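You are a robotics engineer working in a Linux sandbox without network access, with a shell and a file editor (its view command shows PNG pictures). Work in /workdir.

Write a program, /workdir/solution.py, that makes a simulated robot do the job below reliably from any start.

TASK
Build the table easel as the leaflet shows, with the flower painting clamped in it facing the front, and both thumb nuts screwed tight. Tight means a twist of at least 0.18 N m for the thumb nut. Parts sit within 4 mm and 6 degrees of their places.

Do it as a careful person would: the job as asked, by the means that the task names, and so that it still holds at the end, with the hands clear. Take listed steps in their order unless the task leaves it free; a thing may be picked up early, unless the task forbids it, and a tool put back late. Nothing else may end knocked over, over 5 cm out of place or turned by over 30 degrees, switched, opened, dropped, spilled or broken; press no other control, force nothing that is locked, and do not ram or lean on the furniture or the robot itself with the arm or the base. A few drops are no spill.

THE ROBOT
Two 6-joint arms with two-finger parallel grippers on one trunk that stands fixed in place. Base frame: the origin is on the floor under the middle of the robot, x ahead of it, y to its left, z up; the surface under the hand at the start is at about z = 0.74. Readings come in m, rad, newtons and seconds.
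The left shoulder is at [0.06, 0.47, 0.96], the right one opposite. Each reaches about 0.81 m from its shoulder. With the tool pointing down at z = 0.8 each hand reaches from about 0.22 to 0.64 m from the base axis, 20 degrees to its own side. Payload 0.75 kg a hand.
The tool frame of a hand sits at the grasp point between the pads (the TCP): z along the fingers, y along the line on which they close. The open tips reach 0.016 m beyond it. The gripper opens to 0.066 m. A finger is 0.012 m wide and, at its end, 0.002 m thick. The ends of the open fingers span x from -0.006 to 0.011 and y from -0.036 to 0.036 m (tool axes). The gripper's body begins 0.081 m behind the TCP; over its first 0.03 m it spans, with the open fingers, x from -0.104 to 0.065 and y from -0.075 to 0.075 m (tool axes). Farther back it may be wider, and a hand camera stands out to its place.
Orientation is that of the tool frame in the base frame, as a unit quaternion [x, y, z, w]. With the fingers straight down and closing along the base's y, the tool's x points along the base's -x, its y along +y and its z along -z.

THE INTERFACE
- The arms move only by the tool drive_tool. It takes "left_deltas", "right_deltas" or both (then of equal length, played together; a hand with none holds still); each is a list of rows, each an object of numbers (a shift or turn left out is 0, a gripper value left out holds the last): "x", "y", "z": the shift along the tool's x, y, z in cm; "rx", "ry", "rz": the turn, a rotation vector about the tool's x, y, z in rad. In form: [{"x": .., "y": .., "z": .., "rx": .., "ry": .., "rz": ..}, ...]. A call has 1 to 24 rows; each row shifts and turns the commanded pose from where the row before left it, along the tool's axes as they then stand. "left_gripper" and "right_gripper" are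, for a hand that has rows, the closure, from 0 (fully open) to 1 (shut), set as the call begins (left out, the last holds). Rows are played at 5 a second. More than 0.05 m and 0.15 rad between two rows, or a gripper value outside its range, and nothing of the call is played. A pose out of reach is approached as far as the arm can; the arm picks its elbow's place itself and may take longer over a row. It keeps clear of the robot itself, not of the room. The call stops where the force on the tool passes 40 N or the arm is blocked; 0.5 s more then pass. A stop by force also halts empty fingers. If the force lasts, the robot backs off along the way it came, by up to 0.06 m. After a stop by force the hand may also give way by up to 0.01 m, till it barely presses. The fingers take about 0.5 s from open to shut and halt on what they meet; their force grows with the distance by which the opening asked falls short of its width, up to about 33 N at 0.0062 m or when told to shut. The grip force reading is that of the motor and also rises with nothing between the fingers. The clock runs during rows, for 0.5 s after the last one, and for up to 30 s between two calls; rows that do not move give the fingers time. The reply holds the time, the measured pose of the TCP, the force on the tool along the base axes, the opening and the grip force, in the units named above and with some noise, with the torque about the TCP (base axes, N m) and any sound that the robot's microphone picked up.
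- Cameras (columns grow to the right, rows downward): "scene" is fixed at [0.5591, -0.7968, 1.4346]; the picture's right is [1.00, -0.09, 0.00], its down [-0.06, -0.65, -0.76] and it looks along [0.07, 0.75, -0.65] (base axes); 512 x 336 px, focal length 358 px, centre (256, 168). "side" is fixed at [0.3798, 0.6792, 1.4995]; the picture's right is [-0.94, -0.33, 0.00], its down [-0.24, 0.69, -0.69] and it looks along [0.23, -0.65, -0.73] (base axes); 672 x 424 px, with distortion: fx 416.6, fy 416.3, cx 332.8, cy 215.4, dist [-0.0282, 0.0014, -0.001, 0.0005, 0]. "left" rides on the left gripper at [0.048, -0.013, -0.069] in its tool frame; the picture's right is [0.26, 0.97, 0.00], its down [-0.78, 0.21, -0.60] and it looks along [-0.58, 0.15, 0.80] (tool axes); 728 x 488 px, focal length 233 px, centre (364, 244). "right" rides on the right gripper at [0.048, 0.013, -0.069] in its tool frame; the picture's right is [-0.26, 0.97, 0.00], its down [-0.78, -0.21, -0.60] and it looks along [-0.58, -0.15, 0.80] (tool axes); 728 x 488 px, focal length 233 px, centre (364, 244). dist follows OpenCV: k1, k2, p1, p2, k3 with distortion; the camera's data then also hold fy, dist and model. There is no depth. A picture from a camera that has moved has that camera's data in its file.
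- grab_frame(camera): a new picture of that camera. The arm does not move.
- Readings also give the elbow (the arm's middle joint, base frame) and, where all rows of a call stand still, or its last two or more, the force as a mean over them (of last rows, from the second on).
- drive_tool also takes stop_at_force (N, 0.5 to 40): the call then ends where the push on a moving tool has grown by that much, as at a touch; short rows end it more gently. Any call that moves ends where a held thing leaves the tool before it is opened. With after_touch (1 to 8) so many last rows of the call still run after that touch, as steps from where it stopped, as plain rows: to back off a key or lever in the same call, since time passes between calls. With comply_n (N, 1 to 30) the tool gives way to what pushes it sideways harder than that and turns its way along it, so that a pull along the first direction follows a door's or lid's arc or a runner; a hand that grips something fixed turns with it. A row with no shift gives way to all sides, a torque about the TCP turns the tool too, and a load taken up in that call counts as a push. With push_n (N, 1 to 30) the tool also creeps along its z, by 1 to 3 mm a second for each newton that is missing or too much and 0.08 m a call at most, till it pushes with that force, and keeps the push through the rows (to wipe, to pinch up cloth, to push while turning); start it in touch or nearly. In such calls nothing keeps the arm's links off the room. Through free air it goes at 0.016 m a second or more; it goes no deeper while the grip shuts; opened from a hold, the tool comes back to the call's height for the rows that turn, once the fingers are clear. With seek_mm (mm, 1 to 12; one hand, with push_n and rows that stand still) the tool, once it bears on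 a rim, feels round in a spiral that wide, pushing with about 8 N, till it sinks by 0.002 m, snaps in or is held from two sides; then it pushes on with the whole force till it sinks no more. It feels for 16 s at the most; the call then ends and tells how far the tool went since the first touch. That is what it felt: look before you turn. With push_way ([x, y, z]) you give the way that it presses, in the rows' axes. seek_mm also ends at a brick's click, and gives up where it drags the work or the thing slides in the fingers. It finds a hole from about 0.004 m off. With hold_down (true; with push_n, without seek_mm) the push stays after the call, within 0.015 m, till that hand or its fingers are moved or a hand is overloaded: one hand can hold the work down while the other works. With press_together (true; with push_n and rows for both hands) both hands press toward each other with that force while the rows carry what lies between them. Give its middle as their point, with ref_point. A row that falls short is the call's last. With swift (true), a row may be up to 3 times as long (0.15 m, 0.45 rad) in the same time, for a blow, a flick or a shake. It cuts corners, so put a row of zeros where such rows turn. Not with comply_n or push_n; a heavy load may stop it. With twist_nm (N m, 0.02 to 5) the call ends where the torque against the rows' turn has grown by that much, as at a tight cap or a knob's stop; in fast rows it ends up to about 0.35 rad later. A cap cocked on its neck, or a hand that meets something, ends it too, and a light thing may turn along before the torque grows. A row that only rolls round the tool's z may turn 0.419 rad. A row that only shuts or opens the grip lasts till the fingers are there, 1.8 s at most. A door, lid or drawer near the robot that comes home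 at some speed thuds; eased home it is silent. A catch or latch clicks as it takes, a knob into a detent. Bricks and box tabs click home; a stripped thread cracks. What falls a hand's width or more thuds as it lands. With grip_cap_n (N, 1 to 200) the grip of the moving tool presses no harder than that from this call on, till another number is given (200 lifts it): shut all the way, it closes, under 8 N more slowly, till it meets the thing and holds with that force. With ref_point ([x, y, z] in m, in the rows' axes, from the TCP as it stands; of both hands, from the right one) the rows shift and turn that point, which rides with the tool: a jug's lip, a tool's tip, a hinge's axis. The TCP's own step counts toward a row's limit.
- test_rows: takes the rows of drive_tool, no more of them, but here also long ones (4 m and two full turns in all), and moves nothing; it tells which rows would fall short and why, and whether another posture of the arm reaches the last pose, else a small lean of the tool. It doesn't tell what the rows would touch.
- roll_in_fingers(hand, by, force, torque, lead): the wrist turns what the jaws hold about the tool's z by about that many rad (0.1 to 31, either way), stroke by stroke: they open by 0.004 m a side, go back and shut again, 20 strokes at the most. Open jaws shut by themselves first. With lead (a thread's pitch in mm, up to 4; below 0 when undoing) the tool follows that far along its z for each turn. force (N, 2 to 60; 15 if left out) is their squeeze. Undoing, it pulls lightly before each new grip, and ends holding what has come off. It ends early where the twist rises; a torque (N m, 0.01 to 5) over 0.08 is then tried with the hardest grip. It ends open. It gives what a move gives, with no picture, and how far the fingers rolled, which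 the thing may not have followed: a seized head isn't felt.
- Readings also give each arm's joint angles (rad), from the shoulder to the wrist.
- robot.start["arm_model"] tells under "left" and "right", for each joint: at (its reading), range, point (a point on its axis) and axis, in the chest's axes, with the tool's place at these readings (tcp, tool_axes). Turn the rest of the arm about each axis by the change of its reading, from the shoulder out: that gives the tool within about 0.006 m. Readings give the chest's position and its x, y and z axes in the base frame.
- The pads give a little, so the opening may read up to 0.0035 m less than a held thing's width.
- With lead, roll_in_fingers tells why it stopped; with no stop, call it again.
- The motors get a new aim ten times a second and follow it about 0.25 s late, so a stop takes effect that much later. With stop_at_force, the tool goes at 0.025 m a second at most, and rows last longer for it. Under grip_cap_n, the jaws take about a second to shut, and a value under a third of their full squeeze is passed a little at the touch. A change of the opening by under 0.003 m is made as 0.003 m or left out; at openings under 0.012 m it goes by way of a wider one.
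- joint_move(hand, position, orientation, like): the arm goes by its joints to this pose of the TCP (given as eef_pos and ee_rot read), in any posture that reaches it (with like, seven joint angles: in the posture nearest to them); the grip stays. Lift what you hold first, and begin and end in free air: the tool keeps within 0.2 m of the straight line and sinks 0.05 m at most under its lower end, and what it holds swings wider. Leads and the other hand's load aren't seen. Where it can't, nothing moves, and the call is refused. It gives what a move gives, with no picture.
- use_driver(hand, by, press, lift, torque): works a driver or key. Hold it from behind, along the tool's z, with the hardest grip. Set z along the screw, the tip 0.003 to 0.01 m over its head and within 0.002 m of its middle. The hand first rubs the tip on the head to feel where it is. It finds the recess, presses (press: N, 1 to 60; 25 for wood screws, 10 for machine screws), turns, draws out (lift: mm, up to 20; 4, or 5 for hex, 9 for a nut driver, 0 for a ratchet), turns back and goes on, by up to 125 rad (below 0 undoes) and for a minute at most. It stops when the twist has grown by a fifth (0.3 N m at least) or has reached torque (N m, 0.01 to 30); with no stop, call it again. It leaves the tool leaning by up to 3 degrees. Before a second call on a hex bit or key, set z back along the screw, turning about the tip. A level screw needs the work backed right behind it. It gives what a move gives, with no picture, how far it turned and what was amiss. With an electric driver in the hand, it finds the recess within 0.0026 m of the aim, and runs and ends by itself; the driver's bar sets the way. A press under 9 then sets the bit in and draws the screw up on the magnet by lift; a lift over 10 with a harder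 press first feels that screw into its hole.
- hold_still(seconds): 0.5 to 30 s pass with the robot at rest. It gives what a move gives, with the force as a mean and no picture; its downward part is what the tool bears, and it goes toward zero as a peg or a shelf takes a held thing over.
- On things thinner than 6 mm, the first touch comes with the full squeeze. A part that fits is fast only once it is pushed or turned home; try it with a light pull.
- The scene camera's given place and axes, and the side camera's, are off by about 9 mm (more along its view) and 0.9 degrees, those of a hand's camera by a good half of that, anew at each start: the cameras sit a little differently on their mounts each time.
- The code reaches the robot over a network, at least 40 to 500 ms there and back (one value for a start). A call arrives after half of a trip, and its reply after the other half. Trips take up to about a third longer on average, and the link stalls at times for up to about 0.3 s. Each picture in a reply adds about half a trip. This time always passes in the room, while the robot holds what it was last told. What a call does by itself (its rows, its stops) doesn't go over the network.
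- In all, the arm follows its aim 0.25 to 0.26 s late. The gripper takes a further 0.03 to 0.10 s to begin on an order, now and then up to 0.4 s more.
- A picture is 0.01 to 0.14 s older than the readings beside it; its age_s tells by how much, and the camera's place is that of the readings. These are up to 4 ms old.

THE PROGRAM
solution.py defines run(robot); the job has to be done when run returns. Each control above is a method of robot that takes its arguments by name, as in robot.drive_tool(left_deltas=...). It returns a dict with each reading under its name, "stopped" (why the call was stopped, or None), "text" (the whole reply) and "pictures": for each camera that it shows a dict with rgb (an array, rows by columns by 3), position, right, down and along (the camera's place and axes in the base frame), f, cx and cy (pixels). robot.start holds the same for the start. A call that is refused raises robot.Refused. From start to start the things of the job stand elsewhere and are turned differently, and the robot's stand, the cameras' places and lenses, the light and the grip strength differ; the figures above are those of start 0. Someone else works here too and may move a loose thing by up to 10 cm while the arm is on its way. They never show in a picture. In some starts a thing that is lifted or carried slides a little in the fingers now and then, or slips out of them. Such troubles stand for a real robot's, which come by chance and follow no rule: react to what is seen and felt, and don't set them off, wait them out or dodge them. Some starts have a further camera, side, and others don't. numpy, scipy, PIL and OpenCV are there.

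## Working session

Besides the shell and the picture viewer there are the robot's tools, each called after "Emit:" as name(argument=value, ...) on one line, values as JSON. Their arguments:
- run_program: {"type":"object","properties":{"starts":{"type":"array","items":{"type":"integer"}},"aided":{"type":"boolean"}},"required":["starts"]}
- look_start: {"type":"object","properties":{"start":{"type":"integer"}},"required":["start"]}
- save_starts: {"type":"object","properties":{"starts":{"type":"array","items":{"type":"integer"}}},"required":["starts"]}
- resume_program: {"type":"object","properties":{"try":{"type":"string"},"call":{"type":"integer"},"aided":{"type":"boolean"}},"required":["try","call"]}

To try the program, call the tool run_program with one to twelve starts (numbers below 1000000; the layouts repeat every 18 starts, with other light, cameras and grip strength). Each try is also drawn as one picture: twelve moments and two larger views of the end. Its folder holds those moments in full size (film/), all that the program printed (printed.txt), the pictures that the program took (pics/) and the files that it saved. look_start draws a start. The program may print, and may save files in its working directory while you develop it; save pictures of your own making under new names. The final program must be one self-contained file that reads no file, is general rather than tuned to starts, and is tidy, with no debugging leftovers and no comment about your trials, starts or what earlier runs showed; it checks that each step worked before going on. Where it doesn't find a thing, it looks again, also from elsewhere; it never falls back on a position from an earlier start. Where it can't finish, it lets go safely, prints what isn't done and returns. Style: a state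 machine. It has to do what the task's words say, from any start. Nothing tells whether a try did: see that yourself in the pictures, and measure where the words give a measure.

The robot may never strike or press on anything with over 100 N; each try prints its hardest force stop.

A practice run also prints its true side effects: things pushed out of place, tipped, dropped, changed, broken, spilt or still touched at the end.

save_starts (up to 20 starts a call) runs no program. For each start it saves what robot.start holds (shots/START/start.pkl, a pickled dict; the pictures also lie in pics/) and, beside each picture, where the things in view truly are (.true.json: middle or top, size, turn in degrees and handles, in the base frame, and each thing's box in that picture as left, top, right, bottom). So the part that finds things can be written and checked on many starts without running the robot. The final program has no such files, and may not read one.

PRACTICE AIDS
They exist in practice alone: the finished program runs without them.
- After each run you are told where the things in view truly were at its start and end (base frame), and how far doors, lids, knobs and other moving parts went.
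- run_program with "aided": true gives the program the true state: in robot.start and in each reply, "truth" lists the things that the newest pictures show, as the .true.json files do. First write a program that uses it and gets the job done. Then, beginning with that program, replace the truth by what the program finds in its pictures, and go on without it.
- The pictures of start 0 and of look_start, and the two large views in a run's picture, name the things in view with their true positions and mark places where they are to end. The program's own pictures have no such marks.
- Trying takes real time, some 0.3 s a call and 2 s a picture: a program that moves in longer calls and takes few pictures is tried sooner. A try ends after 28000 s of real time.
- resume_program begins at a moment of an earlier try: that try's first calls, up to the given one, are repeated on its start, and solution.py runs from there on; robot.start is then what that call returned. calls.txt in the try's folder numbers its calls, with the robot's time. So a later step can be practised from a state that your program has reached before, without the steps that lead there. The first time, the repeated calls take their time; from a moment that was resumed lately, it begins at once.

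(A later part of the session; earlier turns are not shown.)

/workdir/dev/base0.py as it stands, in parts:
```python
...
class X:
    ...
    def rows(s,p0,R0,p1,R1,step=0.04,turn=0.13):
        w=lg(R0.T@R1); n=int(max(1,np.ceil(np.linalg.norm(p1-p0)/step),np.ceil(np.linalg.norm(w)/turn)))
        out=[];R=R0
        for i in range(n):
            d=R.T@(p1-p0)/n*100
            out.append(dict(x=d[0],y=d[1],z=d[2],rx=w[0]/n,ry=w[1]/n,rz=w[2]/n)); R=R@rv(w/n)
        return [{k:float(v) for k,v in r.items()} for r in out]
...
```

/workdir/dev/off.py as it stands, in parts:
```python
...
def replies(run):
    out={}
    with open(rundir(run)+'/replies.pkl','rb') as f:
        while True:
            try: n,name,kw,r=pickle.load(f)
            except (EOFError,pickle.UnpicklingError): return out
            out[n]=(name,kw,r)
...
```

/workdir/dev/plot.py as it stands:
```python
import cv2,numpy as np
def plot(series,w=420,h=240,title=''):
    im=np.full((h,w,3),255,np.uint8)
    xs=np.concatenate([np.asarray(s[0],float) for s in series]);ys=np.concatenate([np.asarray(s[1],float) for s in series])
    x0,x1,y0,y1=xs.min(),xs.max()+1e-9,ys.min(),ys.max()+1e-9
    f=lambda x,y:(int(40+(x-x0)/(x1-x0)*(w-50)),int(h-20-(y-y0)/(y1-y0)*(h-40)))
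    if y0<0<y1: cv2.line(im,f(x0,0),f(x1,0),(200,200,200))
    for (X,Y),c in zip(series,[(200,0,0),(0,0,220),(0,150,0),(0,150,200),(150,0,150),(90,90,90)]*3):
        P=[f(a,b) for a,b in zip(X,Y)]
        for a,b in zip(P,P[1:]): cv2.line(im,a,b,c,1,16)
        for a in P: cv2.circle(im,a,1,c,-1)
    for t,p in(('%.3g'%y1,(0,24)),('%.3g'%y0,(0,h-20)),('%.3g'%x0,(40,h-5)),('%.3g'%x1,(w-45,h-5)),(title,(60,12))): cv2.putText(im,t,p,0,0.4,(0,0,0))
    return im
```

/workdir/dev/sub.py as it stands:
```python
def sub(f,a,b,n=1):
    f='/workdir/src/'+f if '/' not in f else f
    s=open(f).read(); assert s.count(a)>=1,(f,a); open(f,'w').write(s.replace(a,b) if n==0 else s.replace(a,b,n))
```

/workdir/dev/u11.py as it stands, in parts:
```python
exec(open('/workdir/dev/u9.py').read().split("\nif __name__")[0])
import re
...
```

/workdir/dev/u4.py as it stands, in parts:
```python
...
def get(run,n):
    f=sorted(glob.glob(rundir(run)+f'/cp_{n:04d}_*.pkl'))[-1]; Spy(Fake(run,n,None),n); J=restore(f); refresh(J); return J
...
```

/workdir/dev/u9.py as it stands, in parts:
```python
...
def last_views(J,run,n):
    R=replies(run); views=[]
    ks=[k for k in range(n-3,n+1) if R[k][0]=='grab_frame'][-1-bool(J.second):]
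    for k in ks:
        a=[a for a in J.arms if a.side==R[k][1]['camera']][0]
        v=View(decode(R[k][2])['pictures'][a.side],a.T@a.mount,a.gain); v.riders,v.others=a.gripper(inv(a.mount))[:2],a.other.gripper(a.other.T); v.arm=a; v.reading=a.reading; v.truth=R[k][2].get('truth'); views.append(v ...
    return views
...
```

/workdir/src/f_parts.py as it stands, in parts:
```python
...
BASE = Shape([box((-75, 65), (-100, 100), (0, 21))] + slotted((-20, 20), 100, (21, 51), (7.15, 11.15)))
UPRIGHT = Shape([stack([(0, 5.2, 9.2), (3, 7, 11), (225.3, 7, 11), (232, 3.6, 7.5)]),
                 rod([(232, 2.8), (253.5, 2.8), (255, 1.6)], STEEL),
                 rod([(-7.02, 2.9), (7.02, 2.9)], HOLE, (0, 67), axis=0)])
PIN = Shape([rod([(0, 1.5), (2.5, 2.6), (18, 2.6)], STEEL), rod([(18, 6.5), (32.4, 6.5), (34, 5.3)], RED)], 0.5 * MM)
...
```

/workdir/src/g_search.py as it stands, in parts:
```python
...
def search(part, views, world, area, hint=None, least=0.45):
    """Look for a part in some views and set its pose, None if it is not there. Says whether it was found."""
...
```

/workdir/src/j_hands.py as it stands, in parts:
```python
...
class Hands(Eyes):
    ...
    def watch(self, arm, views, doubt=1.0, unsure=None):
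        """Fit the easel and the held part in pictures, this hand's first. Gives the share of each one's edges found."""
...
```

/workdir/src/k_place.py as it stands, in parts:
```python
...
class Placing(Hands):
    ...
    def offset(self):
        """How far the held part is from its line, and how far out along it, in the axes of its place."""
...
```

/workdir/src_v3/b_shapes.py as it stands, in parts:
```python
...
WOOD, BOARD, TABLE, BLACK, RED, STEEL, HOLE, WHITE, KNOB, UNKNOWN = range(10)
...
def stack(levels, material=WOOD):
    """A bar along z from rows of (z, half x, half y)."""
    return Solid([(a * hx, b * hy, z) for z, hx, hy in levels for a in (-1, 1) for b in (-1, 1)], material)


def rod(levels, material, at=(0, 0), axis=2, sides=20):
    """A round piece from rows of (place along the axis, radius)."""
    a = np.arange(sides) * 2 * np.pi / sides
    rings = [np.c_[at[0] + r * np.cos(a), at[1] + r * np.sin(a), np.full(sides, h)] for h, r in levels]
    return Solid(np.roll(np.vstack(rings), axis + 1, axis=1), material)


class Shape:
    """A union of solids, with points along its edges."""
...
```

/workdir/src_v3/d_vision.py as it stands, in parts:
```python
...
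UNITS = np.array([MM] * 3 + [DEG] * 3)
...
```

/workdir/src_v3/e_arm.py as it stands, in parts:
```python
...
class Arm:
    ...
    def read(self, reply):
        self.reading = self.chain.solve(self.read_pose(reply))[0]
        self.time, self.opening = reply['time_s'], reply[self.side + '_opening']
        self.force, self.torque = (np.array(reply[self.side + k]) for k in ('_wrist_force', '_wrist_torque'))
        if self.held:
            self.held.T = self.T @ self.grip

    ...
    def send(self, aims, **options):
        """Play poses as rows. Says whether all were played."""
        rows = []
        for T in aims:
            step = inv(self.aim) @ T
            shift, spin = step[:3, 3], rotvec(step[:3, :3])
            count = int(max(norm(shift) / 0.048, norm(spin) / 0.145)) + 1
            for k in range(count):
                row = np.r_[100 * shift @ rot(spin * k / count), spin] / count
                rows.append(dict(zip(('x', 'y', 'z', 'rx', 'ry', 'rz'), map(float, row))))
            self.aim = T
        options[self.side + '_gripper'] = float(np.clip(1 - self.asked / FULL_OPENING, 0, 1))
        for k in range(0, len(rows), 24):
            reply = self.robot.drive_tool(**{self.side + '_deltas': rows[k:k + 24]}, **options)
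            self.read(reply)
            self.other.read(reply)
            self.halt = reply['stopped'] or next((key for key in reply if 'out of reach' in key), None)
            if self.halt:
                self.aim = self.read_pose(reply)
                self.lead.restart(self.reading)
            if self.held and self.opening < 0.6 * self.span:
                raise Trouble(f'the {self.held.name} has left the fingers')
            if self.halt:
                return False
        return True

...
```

```bash
cd /workdir && cat src/h_look.py src/i_plan.py; cat dev/main.py dev/build.sh dev/cnt.py
```

```text
# ---------------------------------------------------------------- looking

def square(middle, half):
    return middle + half * np.array([[0, 0, 0], [1, 1, 0], [1, -1, 0], [-1, 1, 0], [-1, -1, 0]])


class Eyes:
    """Takes the hand cameras to where they see something."""

    def __init__(self, robot):
        self.robot, self.world = robot, World()
        self.arms = self.left, self.right = [Arm(side, robot, self.world) for side in ('left', 'right')]
        self.left.other, self.right.other = self.right, self.left
        self.dice = np.random.default_rng(0)

    def vantages(self, arm, points, distance, toward, spread, cost=None, room=20 * MM, but=(), floor=0.0):
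        """Joint angles from which the camera sees points past its fingers, the best first."""
        points, count, dice = np.atleast_2d(points), 4000, self.dice
        ways = unit(unit(toward) + spread * dice.normal(size=(count, 3)) * dice.random((count, 1)))
        across = unit(np.cross(ways, dice.normal(size=(count, 3))))
        spots = about(0, -dice.uniform(0.2, 0.6, count)) @ about(1, dice.normal(0, 0.12, count))
        ranges = distance * dice.uniform(0.9, 1.4, count)
        cameras = np.tile(np.eye(4), (count, 1, 1))
        cameras[:, :3, :3] = np.stack([across, np.cross(-ways, across), -ways], axis=-1) @ spots
        cameras[:, :3, 3] = points.mean(0) + ways * ranges[:, None]
        tools = cameras @ inv(arm.mount)
        Q, margin = arm.chain.solve(tools)
        lens = arm.lens
        pixels = lens.project((points - cameras[:, None, :3, 3]) @ cameras[:, :3, :3])[0]
        fingers = cover(lens, [(b.T, s) for b in arm.gripper(inv(arm.mount))[:2] for s in b.shape.solids], 21)
        hidden = ~lens.inside(pixels, 25) | (sample(fingers.astype(np.uint8), pixels) > 0)
        costs = (1 - ways @ unit(toward)) * 3 / max(spread, 0.3) + 2 * ranges / distance + 4 * hidden.mean(1)
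        costs += 0.25 * np.linalg.norm((Q - arm.q) * [1.5, 1.5, 1.5, 1, 1, 0.6], axis=1) if cost is None else cost(Q)
        order = [k for k in np.argsort(costs) if margin[k] > 0.08 and tools[k, 2, 3] > floor]
        bodies = [b for b in self.world.known() + arm.other.gripper(arm.other.T) if b not in but]
        for k in order[:400]:
            sight = points - cameras[k, :3, 3]
            free = cast(bodies, cameras[k, :3, 3], unit(sight))[0] > np.linalg.norm(sight, axis=1) - 10 * MM
            if free.mean() > 0.74 and arm.clearance(Q[k])[0] >= room:
                yield Q[k]

    def look(self, arm, *wishes, **more):
        """A view from the best vantage that has a free way to it, or None."""
        for q in islice(self.vantages(arm, *wishes, **more), 3):
            corners = arm.route(q)
            if corners:
                arm.travel(q, corners)
                return arm.view()
        return None

    def park(self, arm):
        """Take an arm out of the other one's way, with an empty hand wide open."""
        if norm(arm.rest - arm.q) > 0.1:
            arm.travel(arm.rest)
        if not arm.held and arm.opening < FULL_OPENING - 5 * MM:
            arm.set_jaws(FULL_OPENING)

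    def varied_views(self, arm, point, distance, count, earlier=(), floor=0.0):
        """Views of a point from postures as unlike each other as can be."""
        views = list(earlier)
        for _ in range(count):
            taken = np.array([v.reading for v in views] + [arm.reading])

            def sameness(Q):
                return -2.0 * np.minimum(cdist(Q * [2, 2, 2, 1, 1, 0.7], taken * [2, 2, 2, 1, 1, 0.7]).min(1), 1.6)

            toward = Z + 0.6 * unit((arm.chain.shoulder - point) * [1, 1, 0])
            view = self.look(arm, square(point, 0.08), distance, toward, 0.8, sameness, but=[self.world.base],
                             floor=floor)
            views += [view] if view else []
        return views[len(earlier):]

    def update(self, views):
        for view in views:
            view.T = view.arm.chain.tool(view.reading + view.arm.offset) @ view.arm.mount
            view.riders, view.gain = view.arm.gripper(inv(view.arm.mount))[:2], view.arm.gain
            view.__dict__.pop('image', None)

    def sight_base(self, view, doubt):
        """The camera's pose in the base's frame, with its spread, or None."""
        base, rest = self.world.base, self.world.base.T
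        hunt([view], Slack([base], doubt, view.T), [base])
        slack = Slack([base], (15, 5), view.T)
        share, points = fit([view], [base], [slack], self.world.known(), (12, 8, 6, 4, 3, 2))[base]
        seen, base.T = inv(base.T) @ view.T, rest
        return (view, seen, slack.spread) if share > 0.6 and points > 60 else None

    def calibrate(self):
        """Find the base, and from it and the fingers where the cameras and the hands truly are."""
        base, views, mounts = self.world.base, [], {}
        for arm in self.arms:
            self.park(arm)
        for middle in ([0.52, 0, TABLE_Z], [0.55, 0.15, TABLE_Z], [0.55, -0.15, TABLE_Z]):
            for arm in self.arms:
                views += self.varied_views(arm, np.array(middle), 0.32, 3, floor=TABLE_Z + 0.2)
                self.park(arm)
                own = [v for v in views if v.arm is arm]
                arm.gain = white_balance(own)
                self.update(own)
                mounts[arm] = fit_mount(arm, own)
                arm.mount = mounts[arm][0]
            self.update(views)
            if any(search(base, [view], self.world, around(np.array(middle), 0.4)) for view in views[::-1]):
                break
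        else:
            raise Trouble('the base is nowhere in view')
        self.world.lay(base, base.middle()[:2], about(2, heading(base.T[:3, 0])))
        for doubt in ((6, 2.5), (3, 0.8), None, (2, 0.5)):
            if doubt is None:
                for arm in self.arms:
                    views += self.varied_views(arm, base.middle(), 0.24, 3, [v for v in views if v.arm is arm],
                                               floor=TABLE_Z + 0.15)
                    self.park(arm)
                continue
            sightings = [s for s in (self.sight_base(view, doubt) for view in views) if s]
            errors = calibrate(self.arms, mounts, sightings, base)
            self.update(views)
        for arm in self.arms:
            if sum(s[0].arm is arm and error < 6 for s, error in zip(sightings, errors)) < 3:
                raise Trouble(f'the {arm.side} camera\'s views of the base do not agree')
        return views

    def nearest(self, point):
        return min(self.arms, key=lambda arm: norm(arm.chain.shoulder - point))

    def look_down(self, arm, point, half, distance, count=2, floor=0.075, but=()):
        """Views of a patch from above, from different sides."""
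        back = unit((arm.chain.shoulder - point) * [1, 1, 0])
        aside = self.dice.uniform(0.6, 1.3) * self.dice.choice([-1, 1])
        views = [self.look(arm, square(point, half), distance, Z + 0.6 * about(2, angle) @ back, 0.3, but=but,
                           floor=TABLE_Z + floor) for angle in (aside, -aside, 0)[:count]]
        return [view for view in views if view]

    def account(self, views, margin):
        """Search the views for what is missing, within a margin of the kit and of where it last was."""
        world, painting, board = self.world, self.world.painting, self.world.boards[1]
        reach = np.min([np.linalg.norm(AREA - arm.chain.shoulder[:2], axis=-1) for arm in self.arms], axis=0) < 0.72
        for part in [p for p in world.parts[1:] if p.T is None]:
            large = part.last is None and (part is painting or part in world.boards)
            area = around(np.vstack([world.worktop()] + [part.last] * (part.last is not None)), 0.35 if large else margin)
            least = 0.35 if part in world.boards else 0.5 if margin < 0.06 else 0.6
            if not search(part, views, world, reach & area, part.T, least) and large:
                return
            if part is painting and part.T is not None:
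                if painted(part, -1, views, world) is False or painted(part, 1, views, world):
                    part.T = part.T @ turn(Z, np.pi)
                if large and board.T is None:
                    board.T = part.T @ inv(IN_HOLDER)

    def sight_easel(self, view):
        """Fit the easel in a view, from where it was and after a wider search. Gives the share of its edges found."""
        world, results = self.world, []
        for doubt in (0, 2, 4):
            if doubt:
                hunt([view], world.easel_slacks(doubt)[0], world.known())
            shares = fit([view], world.easel(), world.easel_slacks(2), world.known(), (7, 5, 3, 2, 2)).values()
            results.append((sum(s * n for s, n in shares) / (sum(n for _, n in shares) + 10), [p.T for p in world.easel()]))
            if results[-1][0] > 0.75:
                break
        log('sight', [round(float(r[0]), 2) for r in results])  # dev
        share, poses = max(results, key=lambda r: r[0])
        for part, T in zip(world.easel(), poses):
            part.T = T
        return share

    def find_easel(self, arm):
        """Look at the base and set the easel's pose. Gives how far that has changed, as a step in the room."""
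        world, base, before = self.world, self.world.base, self.world.base.T
        for attempt in range(3):
            spot = apply(before, [-0.02, 0, 0.03])
            toward = Z - before[:3, 0] * 0.8 + 0.4 * unit(arm.chain.shoulder - spot) + 0.2 * self.dice.normal(size=3)
            view = self.look(arm, square(spot, 0.07), 0.22 + 0.05 * attempt, toward, 0.3, but=world.easel(),
                             floor=TABLE_Z + 0.13)
            for wide in (False, True) if view else ():
                if wide:
                    base.T = None
                    world.rebuild()
                    if not search(base, [view], world, around(spot, 0.15)):
                        continue
                    world.lay(base, base.middle()[:2], about(2, heading(base.T[:3, 0])))
                    world.rebuild()
                if self.sight_easel(view) > 0.5:
                    log('easel', mm(base.T), mm(inv(before) @ base.T))  # dev
                    return base.T @ inv(before)
            base.T = before
            world.rebuild()
        raise Trouble('the base is not to be seen')


# ---------------------------------------------------------------- planning grasps

PADS = np.array([3.65, 0, 11]) * MM  # where the finger tips bear, in the tool's frame
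HEAD = np.array([-23, 0, 67]) * MM  # the face of a stop pin's head, in the upright's frame
HOVER, LIFT, NOTCH = 6 * MM, 30 * MM, 7.5 * DEG


class Grasp:
    """A tool pose T in a part's frame, with the width that it spans and how poor a hold it gives.

    Fingers that come at a lean turn the part as they shut; seated is the tool's pose after that.
    """

    def __init__(self, seated, width, cost=0.0, lean=0.0):
        self.seated, self.width, self.cost, self.lean = seated, width, cost + abs(lean) / 2, lean
        self.T = seated @ pose(PADS) @ turn(X, lean * DEG) @ pose(-PADS)


def grasps(part, leans=(0,)):
    out = []
    for point, closing, width, cost in part.grips:
        for y in (closing, -closing):
            for angle in np.arange(0, 360, 7.5) * DEG:
                z = rot(y * angle) @ np.roll(closing, 1)
                R = np.column_stack([np.cross(y, z), y, z])
                out += [Grasp(pose(np.array(point) * MM - R @ PADS, R), width * MM, cost, lean) for lean in leans]
    return out


def line(T, shift, step=12 * MM):
    """Poses from T to T moved by shift."""
    count = int(norm(shift) / step) + 2
    return np.array([shifted(T, shift * k) for k in np.linspace(0, 1, count)])


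def awkwardness(arm, tools, fine=True):
    """The cost of ways (rows of tool poses): an arm is clumsy near its limits, stretched, or with a straight wrist.

    For fine work a stretched arm is worse still, as it sways.
    """
    Q, margin = arm.chain.solve(tools)
    cost = 3 * ramp(margin, 0.08, 0) ** 2 + 12 * ramp(margin, 0.01, -0.04)
    cost += 2 * ramp(Q[..., 2], 1.1, 0.5) ** 2 + 7 * fine * ramp(Q[..., 2], 0.75, 0.5) + ramp(Q[..., 4], 0.6, 0.2) ** 2
    lowest = (tools[..., 2, :3] @ HOUSING_BALLS[:, :3].T - HOUSING_BALLS[:, 3]).min(-1) + tools[..., 2, 3]
    fair = (margin.min(-1) > -0.04) & (lowest.min(-1) > TABLE_Z) & (np.abs(np.diff(Q, axis=-2)).max((-1, -2)) < 1.2)
    return np.where(fair, cost.max(-1), np.inf)


def cramp(room):
    return np.inf if room < -2 * MM else 3 * ramp(room, 8 * MM, 1 * MM) ** 2 + 12 * ramp(room, 2.5 * MM, -2 * MM)


def way_out(arm, T, opening, ignore=(), length=35 * MM):
    """The shift that takes the open hand off T with the most room, and that room."""
    best, back = (None, -np.inf), -T[:3, 2]
    for way in (back, unit(back + Z), Z):
        Q, margin = arm.chain.solve(line(T, way * length, 7 * MM))
        if margin.min() > min(margin[0], 0) - 0.03:
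            room = arm.clearance(Q, opening, ignore, load=False, other=False, enough=9 * MM).min()
            if room > best[1] + 0.5 * MM:
                best = way * length, room
            if room > 8 * MM or room < -4 * MM and way is back and arm.clearance(Q[0], opening, ignore, False, False) < 0:
                break
    return best


def gape(grasp):
    return min(grasp.width + 16 * MM, FULL_OPENING)


def ways_to(arm, part, path, holds, fine=True):
    """For each grasp and each turn that leaves the part alike: the tool's way along the part's path, and its cost."""
    tools = np.array(path)[None, None] @ part.alike[None, :, None] @ np.array(holds)[:, None, None]
    return tools, awkwardness(arm, tools, fine)


def roomiest(arm, part, grasp, tools, costs, resting):
    """The cheapest of some ways with room for the hand; each way begins where the hand is open. Cost and number."""
    best, ignore = (np.inf, None), () if resting else [part]
    opening = gape(grasp) if resting else min(grasp.width + 8 * MM, FULL_OPENING)
    for k in np.argsort(costs)[:18]:
        if costs[k] >= best[0]:
            break
        room = way_out(arm, tools[k, 0], opening, ignore)[1]
        if room > -2 * MM:
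            Q = arm.chain.solve(tools[k, 1:])[0]
            room = min(room, arm.clearance(Q, grasp.width, [part], False, False, 9 * MM).min())
        best = min(best, (costs[k] + cramp(room), k), key=lambda b: b[0])
    return best


def plan(arms, part, path, leans=(0,), extra=lambda arm, tools: 0):
    """The best arm and grasp to take a part from where it lies along a path (listed from its end), or None."""
    holds, options, best = grasps(part, leans), [], (np.inf, None)
    for arm in arms:
        picks = ways_to(arm, part, line(part.T, Z * LIFT, LIFT), [g.T for g in holds], False)
        places = ways_to(arm, part, path, [g.seated for g in holds])
        costs = places[1] + extra(arm, places[0])
        for k, grasp in enumerate(holds):
            options.append((grasp.cost + picks[1][k].min() + costs[k].min(), arm, grasp,
                            picks[0][k], picks[1][k], places[0][k], costs[k]))
    for bound, arm, grasp, pick_tools, pick_costs, place_tools, place_costs in sorted(options, key=lambda o: o[0]):
        if bound >= best[0]:
            break
        cost, pick = roomiest(arm, part, grasp, pick_tools, pick_costs, True)
        if cost + grasp.cost + place_costs.min() < best[0]:
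            more, place = roomiest(arm, part, grasp, place_tools, place_costs, False)
            if grasp.cost + cost + more < best[0]:
                best = grasp.cost + cost + more, (arm, grasp, pick, place)
    return best


def resting_places(world, part, dice):
    """Poses at which the part would lie level and free, on the boards or on the table between them."""
    inside = around(world.worktop(), 5 * MM)
    eye = world.worktop().mean(0) + 30 * Z
    rays = unit(np.c_[AREA[inside], np.full(inside.sum(), TABLE_Z)] - eye)
    heights = np.zeros(inside.shape, np.float32)
    others = [p for p in world.known() if p is not part]
    heights[inside] = np.maximum(eye[2] + rays[:, 2] * cast(others, eye, rays)[0], TABLE_Z)
    corners = apply(part.rests[0], part.shape.corners)
    foot, half = np.r_[(corners.min(0) + corners.max(0))[:2] / 2, corners[:, 2].min()], np.ptp(corners, axis=0)[:2] / 2
    places = []
    for yaw in heading(world.home[:3, 0]) + np.arange(0, 360, 7.5) * DEG:
        out = footprint(half, yaw, 8 * MM).max(-1)
        core = footprint(np.minimum(half, 0.7 * half.max() + 8 * MM), yaw, 8 * MM).max(-1)
        top = cv2.dilate(heights, (out < 7 * MM).astype(np.uint8))
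        bottom = cv2.erode(heights, (core < 4 * MM).astype(np.uint8))
        cells = np.argwhere((top - bottom < 2.5 * MM) & (np.abs(top - TABLE_Z) < 12 * MM))
        for i, j in dice.permutation(cells)[:12]:
            spot = np.r_[AREA[i, j], (top[i, j] + bottom[i, j]) / 2]
            places.append(pose(spot, about(2, yaw)) @ pose(-foot) @ part.rests[0])
    return np.array(places).reshape(-1, 4, 4)


def costs_at(places, arm, part, grasp):
    tools = places[:, None] @ part.alike @ grasp.seated
    return awkwardness(arm, np.stack([tools, tools + pose(Z * LIFT) - np.eye(4)], axis=2)).min(1)


def linking_costs(places, arms, part, path, resting, leans=(0,)):
    """For each resting place, about what it costs to move the part between there and a path with one grasp."""
    holds, least = grasps(part, leans), np.full(len(places), np.inf)
    for arm in arms:
        tools, costs = ways_to(arm, part, path, [g.T for g in holds], not resting)
        order = [k for k in np.argsort(costs.min(1)) if costs[k].min() < np.inf]
        for k in order[::len(order) // 120 + 1]:
            cost = holds[k].cost + roomiest(arm, part, holds[k], tools[k], costs[k], resting)[0]
            if cost < np.inf:
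                least = np.minimum(least, cost + costs_at(places, arm, part, holds[k]))
    return least


def sweep(arm, nut, hold):
    """The longest stroke with which a hand can turn a nut clockwise: tool poses in the nut's frame."""
    middle = heading(nut.T[:3, 3] - arm.chain.shoulder) - heading((nut.T @ hold)[:3, 2])
    stroke = np.array([turn(Z, middle - a) @ hold for a in np.arange(-16, 17) * NOTCH])
    tools = nut.T @ stroke
    Q = arm.chain.solve(tools)[0]
    good = awkwardness(arm, np.stack([tools[:-1], tools[1:]], axis=1)) < 2
    good &= np.abs(np.diff(Q, axis=0)).max(1) < 0.4
    if good.any():
        good[good] = arm.clearance(Q[1:][good], 42 * MM, [nut], False, False, 9 * MM) > 2.5 * MM
    first, last = max(np.flatnonzero(np.diff(np.r_[0, good, 0])).reshape(-1, 2), key=np.ptp, default=(0, 0))
    return stroke[first:last + 1]


def pokes():
    """Poses of a shut hand whose foremost corner bears on a pin's head, in the upright's frame, and their costs."""
    tip, poses, costs = np.array([(x, y, 16) for x in (-1.2, 8.5) for y in (-1.8, 1.8)]) * MM, [], []
    for yaw, pitch, roll in np.mgrid[-27:28:9, 2:19:4, -90:91:15].reshape(3, -1).T * DEG:
        R = about(2, yaw) @ about(1, pitch) @ about(0, roll) @ np.column_stack([-Z, Y, X])
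        ends = tip @ R.T
        foremost = ends[ends[:, 0] > ends[:, 0].max() - 0.3 * MM].mean(0)
        for low in (0, 1.2, 2.4):
            poses.append(pose(HEAD - Z * low * MM - foremost, R))
            costs.append(0.5 * low + 3 * abs(yaw))
    return np.array(poses), np.array(costs)
def run(robot):
    robot, job = resumed(robot)
    stop = open('/workdir/dev/stop.txt').read().split()
    if job is None: job = Job(robot)
    else: refresh(job)
    first = True; before = job.setbacks; t0 = time.process_time()
    while job.state:
        name = '%s%d' % (job.state, 10 - len(job.steps))
        if name in stop and not first: break
        if job.setbacks - before > int(stop[0]): break
        if job.state != 'turn_nut': log('==', name, 't=%d' % job.left.time)
        job.step()
        first = False
        if job.state in ('choose', 'recover', 'enter', 'release', 'carry', 'set_down', 'inspect') or job.state == 'turn_nut' and job.strokes % 8 == 0:
            keep = job.views; job.views = job.views[:0 if all(p.T is not None for p in job.world.parts) else 30]
            for v in job.views: v.__dict__.pop('image', None)
            checkpoint(job, '%s%d' % (job.state, 10 - len(job.steps))); job.views = keep
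    log('END', job.state, 'setbacks', job.setbacks, 't=%d' % job.left.time, 'cpu %d' % (time.process_time() - t0))
#!/bin/bash
# build.sh            -> final (lines ending in "# dev" removed)
# build.sh dev/main.py -> with harness
cd /workdir
if [ $# -gt 0 ]; then cat src/*.py dev/harness.py dev/draw.py "$@" > solution.py; else cat src/*.py | grep -v '# dev$' > solution.py; fi
python -m py_compile solution.py && wc -l solution.py
import sys,glob,re,os
for d in sorted(glob.glob('/workdir/runs/%s_start*'%sys.argv[1])):
    if not os.path.exists(d+'/log.txt'): continue
    st=None; C={}; last=None
    for l in open(d+'/log.txt'):
        m=re.search(r'== (\D+)(\d+)',l)
        if m: st,k=m.group(1),int(m.group(2))
        elif st=='enter':
            if re.search(r'\] +in ',l): last='in'
            elif ' see ' in l:
                z=float(re.search(r'see \[\s*\S+\s+\S+\s+(\S+)',l).group(1))
                mouth={0:43.5,1:43.5,2:18,3:18,4:158.5,5:12,6:30.5,7:23,8:9,9:9}[k]
                if z<mouth+2: C[k]=C.get(k,0)+1
    print(os.path.basename(d),' '.join('%d'%C.get(k,0) for k in range(10)))
```

```bash
cd /workdir && cat dev/u14.py dev/u4.py dev/u9.py dev/pushes.py dev/last.sh; cat dev/harness.py | head -120; python dev/cnt.py 048
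```

```text
exec(open('/workdir/dev/u11.py').read().split("\nfor d in")[0])
R={}
for d in sorted(glob.glob('/workdir/runs/048_start*')):
    run=os.path.basename(d)
    for f in sorted(glob.glob(d+'/cp_*_enter[0-9]@*.pkl')):
        n=int(os.path.basename(f)[3:7]); J=get(run,n); V=last_views(J,run,n); J.watch(J.arm,V); K=J.world.known()
        for v in V:
          for b in J.world.easel()+[J.part]:
            o=Outline(v,b,K)
            if len(o)<6: continue
            o.match(2); r,places,_=o.misfit(); px,depth=v.project(places)
            w=[cast(K+v.grippers(),v.T[:3,3],v.rays(px+s*o.normal))[3]==K.index(b) for s in (-0.4,0.4)]
            sign=w[0].astype(int)-w[1]   # +1: normal points outward
            ok=(sign!=0)&(o.strength>0)&(abs(r)<1.5)
            sight=unit(places-v.T[:3,3])@b.T[:3,:3]; diag=np.arctan2(abs(sight[:,1]),abs(sight[:,0]))/DEG
            R.setdefault(b.name+('*' if b is J.part else ''),[]).append(np.c_[-r*sign,depth,diag,o.points/MM,np.full(len(r),n)][ok])
pickle.dump(R,open('/tmp/res.pkl','wb'))
for k,a in sorted(R.items()):
    a=np.vstack(a); s=''
    for lo,hi in ((0.03,0.08),(0.08,0.12),(0.12,0.17),(0.17,0.3)):
        m=(a[:,1]>lo)&(a[:,1]<hi); s+=' | %5.2fpx %5.2fmm %5d'%(a[m,0].mean(),(a[m,0]*a[m,1]/233/MM).mean(),m.sum()) if m.sum()>20 else ' |'+' '*22
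    print('%-11s'%k,s)
exec(open('/workdir/dev/off.py').read())
def get(run,n):
    f=sorted(glob.glob(rundir(run)+f'/cp_{n:04d}_*.pkl'))[-1]; Spy(Fake(run,n,None),n); J=restore(f); refresh(J); return J
if __name__=='__main__':
  for run,n in (('044_start5',547),('044_start5',977),('044_start11',568)):
    J=get(run,n); pin,world,arm=J.part,J.world,J.arm
    frame = world.upright_at(pin.side)
    toward = frame[:3, :3] @ [-0.8, 1 if arm is J.left else -1, 0.1]
    points = apply(frame, np.array([(-x, 0, 64) for x in (9, 15, 21, 27)]) * MM)
    for dist,spread in ((0.13,0.25),(0.13,0.5),(0.18,0.4),(0.1,0.4)):
        t=time.process_time(); V=list(islice(J.vantages(arm,points,dist,toward,spread,but=[pin],floor=TABLE_Z+0.05),3))
        print(run,n,pin.side,arm.side,dist,spread,len(V),[arm.route(q) is not None for q in V],[(unit(apply(inv(frame),(arm.chain.tool(q)@arm.mount)[:3,3])-[0,0,.067])*10).round() for q in V],round(time.process_time()-t,1))
  for run,n in (('044_start11',1015),('044_start11',1057)):
    J=get(run,n)
    for a in J.arms: print(n,a.side,(a.q/DEG).round(),mm(a.T),a.clearance(a.q)/MM,a.clearance(a.rest)/MM,a.opening,a.route(a.rest) is not None)
exec(open('/workdir/dev/u4.py').read().split("if __name__")[0])
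def last_views(J,run,n):
    R=replies(run); views=[]
    ks=[k for k in range(n-3,n+1) if R[k][0]=='grab_frame'][-1-bool(J.second):]
    for k in ks:
        a=[a for a in J.arms if a.side==R[k][1]['camera']][0]
        v=View(decode(R[k][2])['pictures'][a.side],a.T@a.mount,a.gain); v.riders,v.others=a.gripper(inv(a.mount))[:2],a.other.gripper(a.other.T); v.arm=a; v.reading=a.reading; v.truth=R[k][2].get('truth'); views.append(v)
    return views
def dots(v,world,bodies,scale,at,half):
    c=np.clip(v.project(at[:3])[0],half,v.size-half).astype(int); o=c-half
    im=cv2.resize(v.rgb[o[1]:o[1]+2*half,o[0]:o[0]+2*half,::-1],None,fx=scale,fy=scale,interpolation=cv2.INTER_CUBIC).copy()
    for b in bodies:
        O=Outline(v,b,world.known())
        if len(O)<3: continue
        O.match(2); r=O.misfit()[0]; px=v.project(apply(b.T,O.points))[0]
        for p,ri,s in zip(px,r,O.strength): cv2.circle(im,tuple(((p-o+0.5)*scale).astype(int)),2,(0,255,0) if s>0 and abs(ri)<1 else (0,255,255) if s>0 else (0,0,255),-1)
    return im
if __name__=='__main__':
    ims=[]
    for run,n in (('045_start15',709),('045_start13',826),('045_start16',792),('044_start6',730)):
        J=get(run,n); V=last_views(J,run,n); J.watch(J.arm,V); v=V[1]
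        m=min(J.mouths(J.part),key=lambda p:norm(p-v.T[:3,3]))-10*MM*Z
        ims.append(dots(v,J.world,J.world.easel()+[J.part],4,m,85))
    cv2.imwrite('/workdir/v/a.png',np.vstack([np.hstack(ims[:2]),np.hstack(ims[2:])]))
import sys,re,glob
# for run, k: kinematic offset at the last step before contact, and the see after each push
for a in sys.argv[1:]:
    run,k=a.split(':'); st=None; print(run,k); prev=None; mouth={0:43.5,1:43.5,2:18,3:18,4:158.5,5:12,6:30.5,7:23,8:9,9:9}[int(k)]; low=None
    for l in open(glob.glob('/workdir/runs/*'+run)[-1]+'/log.txt'):
        m=re.search(r'== (\D+\d+)',l)
        if m: st=m.group(1)
        elif st=='enter'+k:
            v=re.search(r' (in|see) [^\[]*\[([^\]]*)\]',l)
            if not v: continue
            d=[float(x) for x in v.group(2).split()]
            if v.group(1)=='in':
                if d[2]>mouth-0.5: prev=d[:3]
                low=d[:3]
            elif d[2]<mouth+2: print('  ',l.split()[0],'last free',prev,'low',low,'see',d[:5])
cd /workdir; d=$(ls -d runs/${1}* | tail -1); echo $d; grep -v "${2:-XXXX}" $d/log.txt | cut -c1-190 | sed 's/  */ /g'; ls $d | cut -d@ -f1 | grep cp_ | tr '\n' ' '


# ================================================================ DEV HARNESS (not part of the final program)
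import pickle, time, os, sys, traceback, io
np.set_printoptions(precision=1, suppress=True, linewidth=170)
_LOG = open('log.txt', 'a') if not globals().get('OFFLINE') else sys.stdout
_ROBOT = [None]
def log(*a):
    r = _ROBOT[0]
    a = [round(float(x), 2) if isinstance(x, (float, np.floating)) else x for x in a]
    print('[%d]' % (r.count if r else 0), *a, file=_LOG, flush=True)
def mm(T): return np.r_[T[:3, 3] * 1000, rotvec(T[:3, :3]) / DEG].round(1)
class Spy:
    def __init__(s, robot, count=0):
        s.robot, s.start, s.Refused, s.count, s.last = robot, robot.start, robot.Refused, count, robot.start
        s.out = open('replies.pkl', 'wb') if not globals().get('OFFLINE') else None
        s.store('start', {}, robot.start); _ROBOT[0] = s; s.truth = robot.start.get('truth')
    def store(s, name, kw, r):
        s.key = _key(r)
        if s.out is None: return
        r = dict(r)
        if r.get('pictures'):
            r['pictures'] = {c: dict(p, rgb=cv2.imencode('.png', p['rgb'], [cv2.IMWRITE_PNG_COMPRESSION, 1])[1]) for c, p in r['pictures'].items()}
        pickle.dump((s.count, name, kw, r), s.out); s.out.flush()
    def __getattr__(s, name):
        f = getattr(s.robot, name)
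        def call(**kw):
            r = f(**kw); s.count += 1; s.store(name, kw, r)
            if 'truth' in r: s.truth = r['truth']
            if 'time_s' in r: s.last = r
            if r.get('stopped') or any('out of reach' in k for k in r): log('STOP', name, r.get('stopped') or [k for k in r if 'out of reach' in k])
            if any('sound' in k or 'hear' in k or 'microphone' in k for k in r): log('SOUND', {k: v for k, v in r.items() if 'sound' in k or 'hear' in k or 'microphone' in k})
            return r
        return call
_SHAPES = {k: v for k, v in list(globals().items()) if isinstance(v, Shape)}
class _P(pickle.Pickler):
    def persistent_id(s, o):
        if isinstance(o, Spy): return ('robot',)
        if isinstance(o, Shape):
            for k, v in _SHAPES.items():
                if v is o: return ('shape', k)
            for k, v in FINGERS.items():
                if v is o: return ('finger', k)
        if isinstance(o, type) and globals().get(o.__name__) is o and o.__module__ == Body.__module__: return ('class', o.__name__)
class _U(pickle.Unpickler):
    def persistent_load(s, k):
        return _ROBOT[0] if k[0] == 'robot' else FINGERS[k[1]] if k[0] == 'finger' else globals()[k[1]]
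def _key(r):
    return 'left_eef_pos' in r and '_'.join('%d' % round(1e4 * v) for v in [r['time_s'] / 1000, *r['left_eef_pos'], *r['right_eef_pos']])
def checkpoint(obj, name):
    if globals().get('OFFLINE'): return
    if not _ROBOT[0].key: _ROBOT[0].hold_still(seconds=0.5)
    with open('cp_%04d_%s@%s.pkl' % (_ROBOT[0].count, name, _ROBOT[0].key), 'wb') as f: _P(f).dump(obj)
def resumed(robot):
    """(spy, state or None)"""
    import glob
    if robot.start.get('time_s') == 0: return Spy(robot), None
    vec = lambda k: np.array(k.split('_'), float) * [3, 1, 1, 1, 1, 1, 1]
    found = glob.glob('/workdir/runs/*/cp_*@*.pkl')
    d = {f: round(norm(vec(f.split('@')[1][:-4]) - vec(_key(robot.start)))) for f in found}
    f = min(found, key=lambda f: (d[f], os.path.dirname(f), os.path.getmtime(f)))
    assert d[f] < 40, ('no checkpoint for this moment', f, d[f])
    spy = Spy(robot, int(os.path.basename(f)[3:7])); log('resumed', f, d[f])
    return spy, restore(f)
def snap(name, views, world, scale=1, cols=2, at=None, half=100, **kw):
    ims = []
    for v in views:
        crop = None
        if at is not None:
            c = np.clip(v.project(at[:3])[0], half, v.size - half); crop = (c[0] - half, c[1] - half, c[0] + half, c[1] + half)
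        ims.append(draw(v, world.known(), scale, crop=crop, **kw))
    if not ims: return
    h = min(i.shape[0] for i in ims)
    cv2.imwrite('%04d_%s.jpg' % (_ROBOT[0].count, name), np.hstack([i[:h] for i in ims]))
def restore(path):
    with open(path, 'rb') as f: return _U(f).load()
_view = Arm.view
def _numbered(s):
    v = _view(s); v.n = _ROBOT[0].count; return v
Arm.view = _numbered
def refresh(E):
    """new static part data into a restored world"""
    fresh = World(); names = [p.name for p in fresh.parts]; E.world.parts.sort(key=lambda p: names.index(p.name))
    for k, v in fresh.__dict__.items(): E.world.__dict__.setdefault(k, v)
    for p, n in zip(E.world.parts, fresh.parts):
        for k, v in n.__dict__.items():
            if k in ('grips', 'alike', 'rests', 'shape', 'material', 'fit', 'play', 'halves', 'leans') or k not in p.__dict__: setattr(p, k, v)
    for a in E.arms:
        out, sight = (unit([1, -k * np.sign(a.chain.shoulder[1]), 0]) for k in (0.25, 1.6))
        a.rest = a.chain.solve(pose(a.chain.shoulder + 0.33 * out + 0.08 * Z, np.column_stack([-sight, np.cross(sight, -Z), -Z])))[0]
        c = Chain(_START0['arm_model'][a.side], np.zeros(3)); a.chain.low, a.chain.high = c.low, c.high
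_START0 = pickle.load(open('/workdir/shots/0/start.pkl', 'rb'))

_refresh = refresh
def refresh(E):
    _refresh(E)
    if isinstance(E, Job):
        for k, v in dict(pokes=0, counter=np.zeros(3), all_pokes=0, inspected=False, sought=[], aside=np.eye(4)).items(): E.__dict__.setdefault(k, v)
048_start36 1 1 1 1 1 1 1 2 1 1
048_start38 1 1 1 1 1 1 1 1 1 1
048_start40 3 1 1 1 1 1 1 1 1 1
048_start41 1 1 1 1 1 1 1 1 1 2
048_start43 1 1 1 2 1 1 1 1 2 1
048_start47 1 4 1 2 1 1 1 1 1 1
048_start49 1 8 1 1 1 1 1 1 1 5
048_start52 1 1 1 2 1 1 1 1 1 1
```

```bash
cd /workdir && cat dev/off.py && cat > dev/u15.py <<'EOF'
import re
exec(open('/workdir/dev/u9.py').read().split("if __name__")[0])
_log=log
def log(*a): pass
def upright(s,sy=None):
    sy=s if sy is None else sy
    return Shape([stack([(0, 5.2-s, 9.2-sy), (3, 7-s, 11-sy), (225.3, 7-s, 11-sy), (232, 3.6-s, 7.5-sy)]),
                 rod([(232, 2.8), (253.5, 2.8), (255, 1.6)], STEEL),
                 rod([(-7.02+s, 2.9), (7.02-s, 2.9)], HOLE, (0, 67), axis=0)])
S=[0,0.08,0.16,0.25]; U={s:upright(s) for s in S}
res={s:[] for s in S}
for d in sorted(glob.glob('/workdir/runs/04[78]_start*')):
    run=os.path.basename(d); st=None; rows=[]
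    for l in open(d+'/log.txt'):
        m=re.search(r'== (\D+)(\d+)',l)
        if m: st=m.group(1)+m.group(2); n0=int(l[1:l.index(']')])
        elif st in('enter0','enter1') and ' see ' in l:
            v=[float(x) for x in re.search(r'see \[([^\]]*)\]',l).group(1).split()]
            rows.append((st,n0,int(l[1:l.index(']')]),v))
    for k in ('enter0','enter1'):
        r=[x for x in rows if x[0]==k]
        if not r: continue
        st,n0,n,v=r[-1]; R=replies(run); out=''
        for s in S:
            try: J=get(run,n0)
            except IndexError: break
            for u in J.world.uprights: u.shape=U[s]
            last=[k for k in range(n-4,n+1) if R[k][0]=='drive_tool'][-1]
            for a in J.arms: a.read(R[last][2])
            V=last_views(J,run,n)
            for _ in range(3):
                J.watch(J.arm,V,1.0); V=last_views(J,run,n)
            J.aside=np.eye(4); o=J.offset()/UNITS; res[s].append(np.r_[int(k[-1]),o]); out+=' | %5.1f %5.1f %5.1f'%tuple(o[:3])
        print(run[-7:],k,J.arm.side[0],out,flush=True)
for s in S:
    a=np.array(res[s])
    for k in (0,1): print(s,k,a[a[:,0]==k,1:3].mean(0).round(2),a[a[:,0]==k,1:3].std(0).round(2))
EOF
time python dev/u15.py
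```

```text
"""Offline: load src + harness; replies(run) ; replay(run, checkpoint)"""
import sys,pickle,glob,json,time,os
sys.path.insert(0,'/workdir/dev')
from sheet import sheet
from plot import plot
OFFLINE=True
for _f in sorted(glob.glob('/workdir/src/*.py'))+['/workdir/dev/harness.py','/workdir/dev/draw.py']:
    exec(compile(open(_f).read(),_f,'exec'),globals())
def rundir(run): return sorted(glob.glob(f'/workdir/runs/*{run}'))[-1]
def replies(run):
    out={}
    with open(rundir(run)+'/replies.pkl','rb') as f:
        while True:
            try: n,name,kw,r=pickle.load(f)
            except (EOFError,pickle.UnpicklingError): return out
            out[n]=(name,kw,r)
def decode(r):
    r=dict(r)
    if r.get('pictures'): r['pictures']={c:dict(p,rgb=cv2.imdecode(p['rgb'],1)) for c,p in r['pictures'].items()}
    return r
class Done(BaseException): pass
class Fake:
    class Refused(Exception): pass
    def __init__(s,run,n=None,until=None):
        s.R=replies(run);s.n=min(s.R) if n is None else n;s.start=decode(s.R[min(s.R)][2]);s.until=until or max(s.R)
    def __getattr__(s,name):
        def call(**kw):
            s.n+=1
            if s.n>s.until: raise Done(f'end {s.n}')
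            if s.R[s.n][0]!=name: raise Done(f'diverged at {s.n}: {name} vs {s.R[s.n][0]}')
            return decode(s.R[s.n][2])
        return call
def load_cp(run,name,until=None):
    p=sorted(glob.glob(rundir(run)+f'/cp_*{name}*.pkl'))[-1];n=int(os.path.basename(p)[3:7])
    Spy(Fake(run,n,until),n);return restore(p)
def truth_of(start):
    T={}
    for f in glob.glob(f'/workdir/shots/{start%18}/pics/*.true.json'):
        for t in json.load(open(f))['things']: T[(t['name'],tuple(t['centre']))]=t
    return list(T.values())Traceback (most recent call last):
  File "/workdir/dev/u15.py", line 2, in <module>
    exec(open('/workdir/dev/u9.py').read().split("if __name__")[0])
    ~~~~^^^^^^^^^^^^^^^^^^^^^^^^^^^^^^^^^^^^^^^^^^^^^^^^^^^^^^^^^^^
  File "<string>", line 1
    exec(open('/workdir/dev/u4.py').read().split("
                                                 ^
SyntaxError: unterminated string literal (detected at line 1)

real	0m0.057s
user	0m0.036s
sys	0m0.009s
```

```bash
cd /workdir && sed -i "s|split(\"if __name__\")\[0\])|split(\"\\\\nif __name__\")[0])|" dev/u15.py && head -3 dev/u15.py && time python dev/u15.py
```

```text
import re
exec(open('/workdir/dev/u9.py').read().split("\nif __name__")[0])
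_log=log
start10 enter0 r  |   0.1  -0.6  36.8 |   0.0  -0.5  36.8 |  -0.0  -0.3  36.8 |  -0.1  -0.1  36.5
start10 enter1 r  |   0.4  -0.7  34.0 |   0.3  -0.5  33.8 |   0.3  -0.5  33.6 |   0.2  -0.3  33.3
start12 enter0 r  |  -0.2  -0.6  36.2 |  -0.2  -0.6  36.3 |  -0.2  -0.5  36.3 |  -0.2  -0.4  36.3
start12 enter1 r  |   0.6  -2.2  38.5 |   0.3  -0.9  37.8 |   0.1   0.4  37.2 |  -0.2   1.6  36.4
start17 enter0 r  |   0.1  -0.4  38.6 |   0.1  -0.3  38.3 |   0.0  -0.2  38.6 |   0.0  -0.0  38.5
start17 enter1 r  |   0.8  -2.9  38.3 |   0.5  -1.6  37.7 |   0.1  -0.4  36.8 |  -0.2   0.9  36.1
_start3 enter0 r  |   0.2  -0.4  38.2 |   0.1  -0.3  38.3 |   0.0  -0.1  38.3 |  -0.1   0.1  38.2
_start3 enter1 r  |   0.4  -0.7  37.6 |   0.3  -0.4  37.6 |   0.1  -0.2  37.5 |  -0.1   0.3  37.4
_start8 enter0 r  |   0.2  -0.6  38.0 |   0.1  -0.5  37.9 |   0.1  -0.3  38.0 |   0.0  -0.1  38.0
_start8 enter1 r  |   0.5  -2.1  30.6 |   0.4  -1.4  30.5 |   0.2  -0.5  30.2 |  -0.1   0.6  29.8
_start9 enter0 r  |  -0.1  -0.9  36.8 |  -0.2  -0.6  36.6 |  -0.4  -0.4  36.7 |  -0.7  -0.3  36.6
_start9 enter1 r  |   0.4  -1.1  36.0 |   0.3  -0.9  36.1 |   0.1  -0.6  35.8 |  -0.1   0.0  35.9
start36 enter0 r  |  -0.1  -0.9  34.5 |  -0.1  -0.8  34.5 |  -0.1  -0.6  34.3 |  -0.2  -0.5  34.1
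start36 enter1 r  |   0.3  -0.8  33.9 |   0.2  -0.5  34.3 |   0.1  -0.2  34.3 |  -0.1   0.1  34.3
start38 enter0 r  |   0.1  -0.5  35.8 |   0.1  -0.4  36.0 |   0.1  -0.3  36.1 |   0.1  -0.1  36.3
start38 enter1 r  |   0.4  -1.0  35.2 |   0.4  -0.6  34.6 |   0.2  -0.6  35.0 |   0.0  -0.1  34.4
start40 enter0 r  |   0.1  -0.6  34.7 |   0.1  -0.5  34.8 |   0.0  -0.4  34.5 |  -0.0  -0.3  34.5
start40 enter1 r  |   0.5  -1.0  37.4 |   0.4  -0.8  37.1 |   0.2  -0.5  37.2 |   0.0  -0.1  37.2
start41 enter0 r  |  -0.3  -0.4  36.7 |  -0.2  -0.4  36.6 |  -0.2  -0.4  36.5 |  -0.2  -0.3  36.2
start41 enter1 r  |   0.4  -1.9  35.3 |   0.3  -1.1  35.3 |   0.0   0.3  34.8 |  -0.2   1.0  34.0
start43 enter0 r  |  -0.1  -0.5  35.6 |  -0.1  -0.4  35.5 |  -0.1  -0.3  35.5 |  -0.1  -0.2  35.4
start43 enter1 r  |   0.7  -1.6  35.3 |   0.5  -0.6  35.7 |   0.3   0.1  36.2 |   0.1   1.1  36.4
start47 enter0 r  |   0.1  -0.7  36.4 |   0.0  -0.6  36.2 |  -0.0  -0.5  36.2 |  -0.1  -0.3  36.1
start47 enter1 r  |   0.7  -2.8  36.4 |   0.3  -1.3  36.9 |   0.0  -0.0  37.4 |  -0.4   1.5  37.9
start49 enter0 r  |  -0.1  -0.3  33.9 |  -0.1  -0.3  34.2 |  -0.1  -0.2  34.3 |  -0.1  -0.2  34.6
start49 enter1 r  |   0.8  -3.3  32.8 |   0.5  -1.9  33.7 |   0.1  -0.5  34.6 |  -0.3   1.0  35.5
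start52 enter0 r  |  -0.0  -1.1  38.8 |  -0.1  -0.9  38.7 |  -0.1  -0.7  38.6 |  -0.2  -0.5  38.3
start52 enter1 r  |   0.1  -1.5  36.1 |   0.0  -1.0  36.0 |  -0.1  -0.4  35.8 |  -0.1   0.1  35.7
0 0 [-0.  -0.6] [0.1 0.2]
0 1 [ 0.5 -1.7] [0.2 0.8]
0.08 0 [-0.  -0.5] [0.1 0.2]
0.08 1 [ 0.3 -1. ] [0.1 0.4]
0.16 0 [-0.1 -0.4] [0.1 0.2]
0.16 1 [ 0.1 -0.2] [0.1 0.3]
0.25 0 [-0.1 -0.2] [0.2 0.2]
0.25 1 [-0.1  0.6] [0.1 0.6]
real	4m13.665s
user	4m0.310s
sys	0m12.132s
```

```bash
cd /workdir && cat > /tmp/e.py <<'EOF'
exec(open('/workdir/dev/sub.py').read())
sub('f_parts.py',"""UPRIGHT = Shape([stack([(0, 5.2, 9.2), (3, 7, 11), (225.3, 7, 11), (232, 3.6, 7.5)]),
                 rod([(232, 2.8), (253.5, 2.8), (255, 1.6)], STEEL),
                 rod([(-7.02, 2.9), (7.02, 2.9)], HOLE, (0, 67), axis=0)])""",
"""UPRIGHT = Shape([stack([(0, 5.04, 9.04), (3, 6.84, 10.84), (225.3, 6.84, 10.84), (232, 3.44, 7.34)]),
                 rod([(232, 2.8), (253.5, 2.8), (255, 1.6)], STEEL),
                 rod([(-6.86, 2.9), (6.86, 2.9)], HOLE, (0, 67), axis=0)])""")
EOF
python /tmp/e.py; grep -l "left the fingers" runs/*/log.txt | while read f; do echo $f; grep -B4 "TROUBLE.*left the fingers" $f | cut -c1-170; done 2>/dev/null | tail -80
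```

```text
runs/022_start0/log.txt
[95] hold 0.91 200 [-1.8  0.5  1.4  1.8 -0.2 -0.3]
[96] == STATE carry0
[96] carry 6.189866701246379e-05 0 [  58.3    54.38   64.28 -115.21   39.87  -53.39]
[97] STOP drive_tool stopped in row 4 (right hand): the held thing left the tool; the commanded pose is now the measured one
[97] TROUBLE the upright has left the fingers
runs/045_start14/log.txt
[402] reach ledge 0.66 [ 0.1 -0.4 -0.1] [ 0.  -1.4 -0.6  0.1  0.2  0.1]
[403] at grasp [ 0.2 -0.6 -0.   0.1  0.2 -0.1]
[404] shut 50.6 21.0
[405] STOP drive_tool stopped in row 11 (left hand): the held thing left the tool; the commanded pose is now the measured one
[405] TROUBLE the ledge has left the fingers
runs/048_start41/log.txt
[629] == carry7 t=1323
[630] glance 0.71 [-2.7  2.2 -0.6]
[630] carry 0.0 1 [-30.8  21.3  69.5 -18.5  65.2  41.4]
[631] STOP drive_tool stopped in row 6 (left hand): the held thing left the tool; the commanded pose is now the measured one
[631] TROUBLE the head rail has left the fingers
```

```bash
cd /workdir && echo 7 > dev/stop.txt && dev/build.sh dev/main.py && rm -rf src_v4 && cp -r src src_v4 && df -h /workdir | tail -1 && du -sh runs
```

```text
2639 solution.py
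/dev/vda        252G   21G   62G  25% /
19G	runs
```

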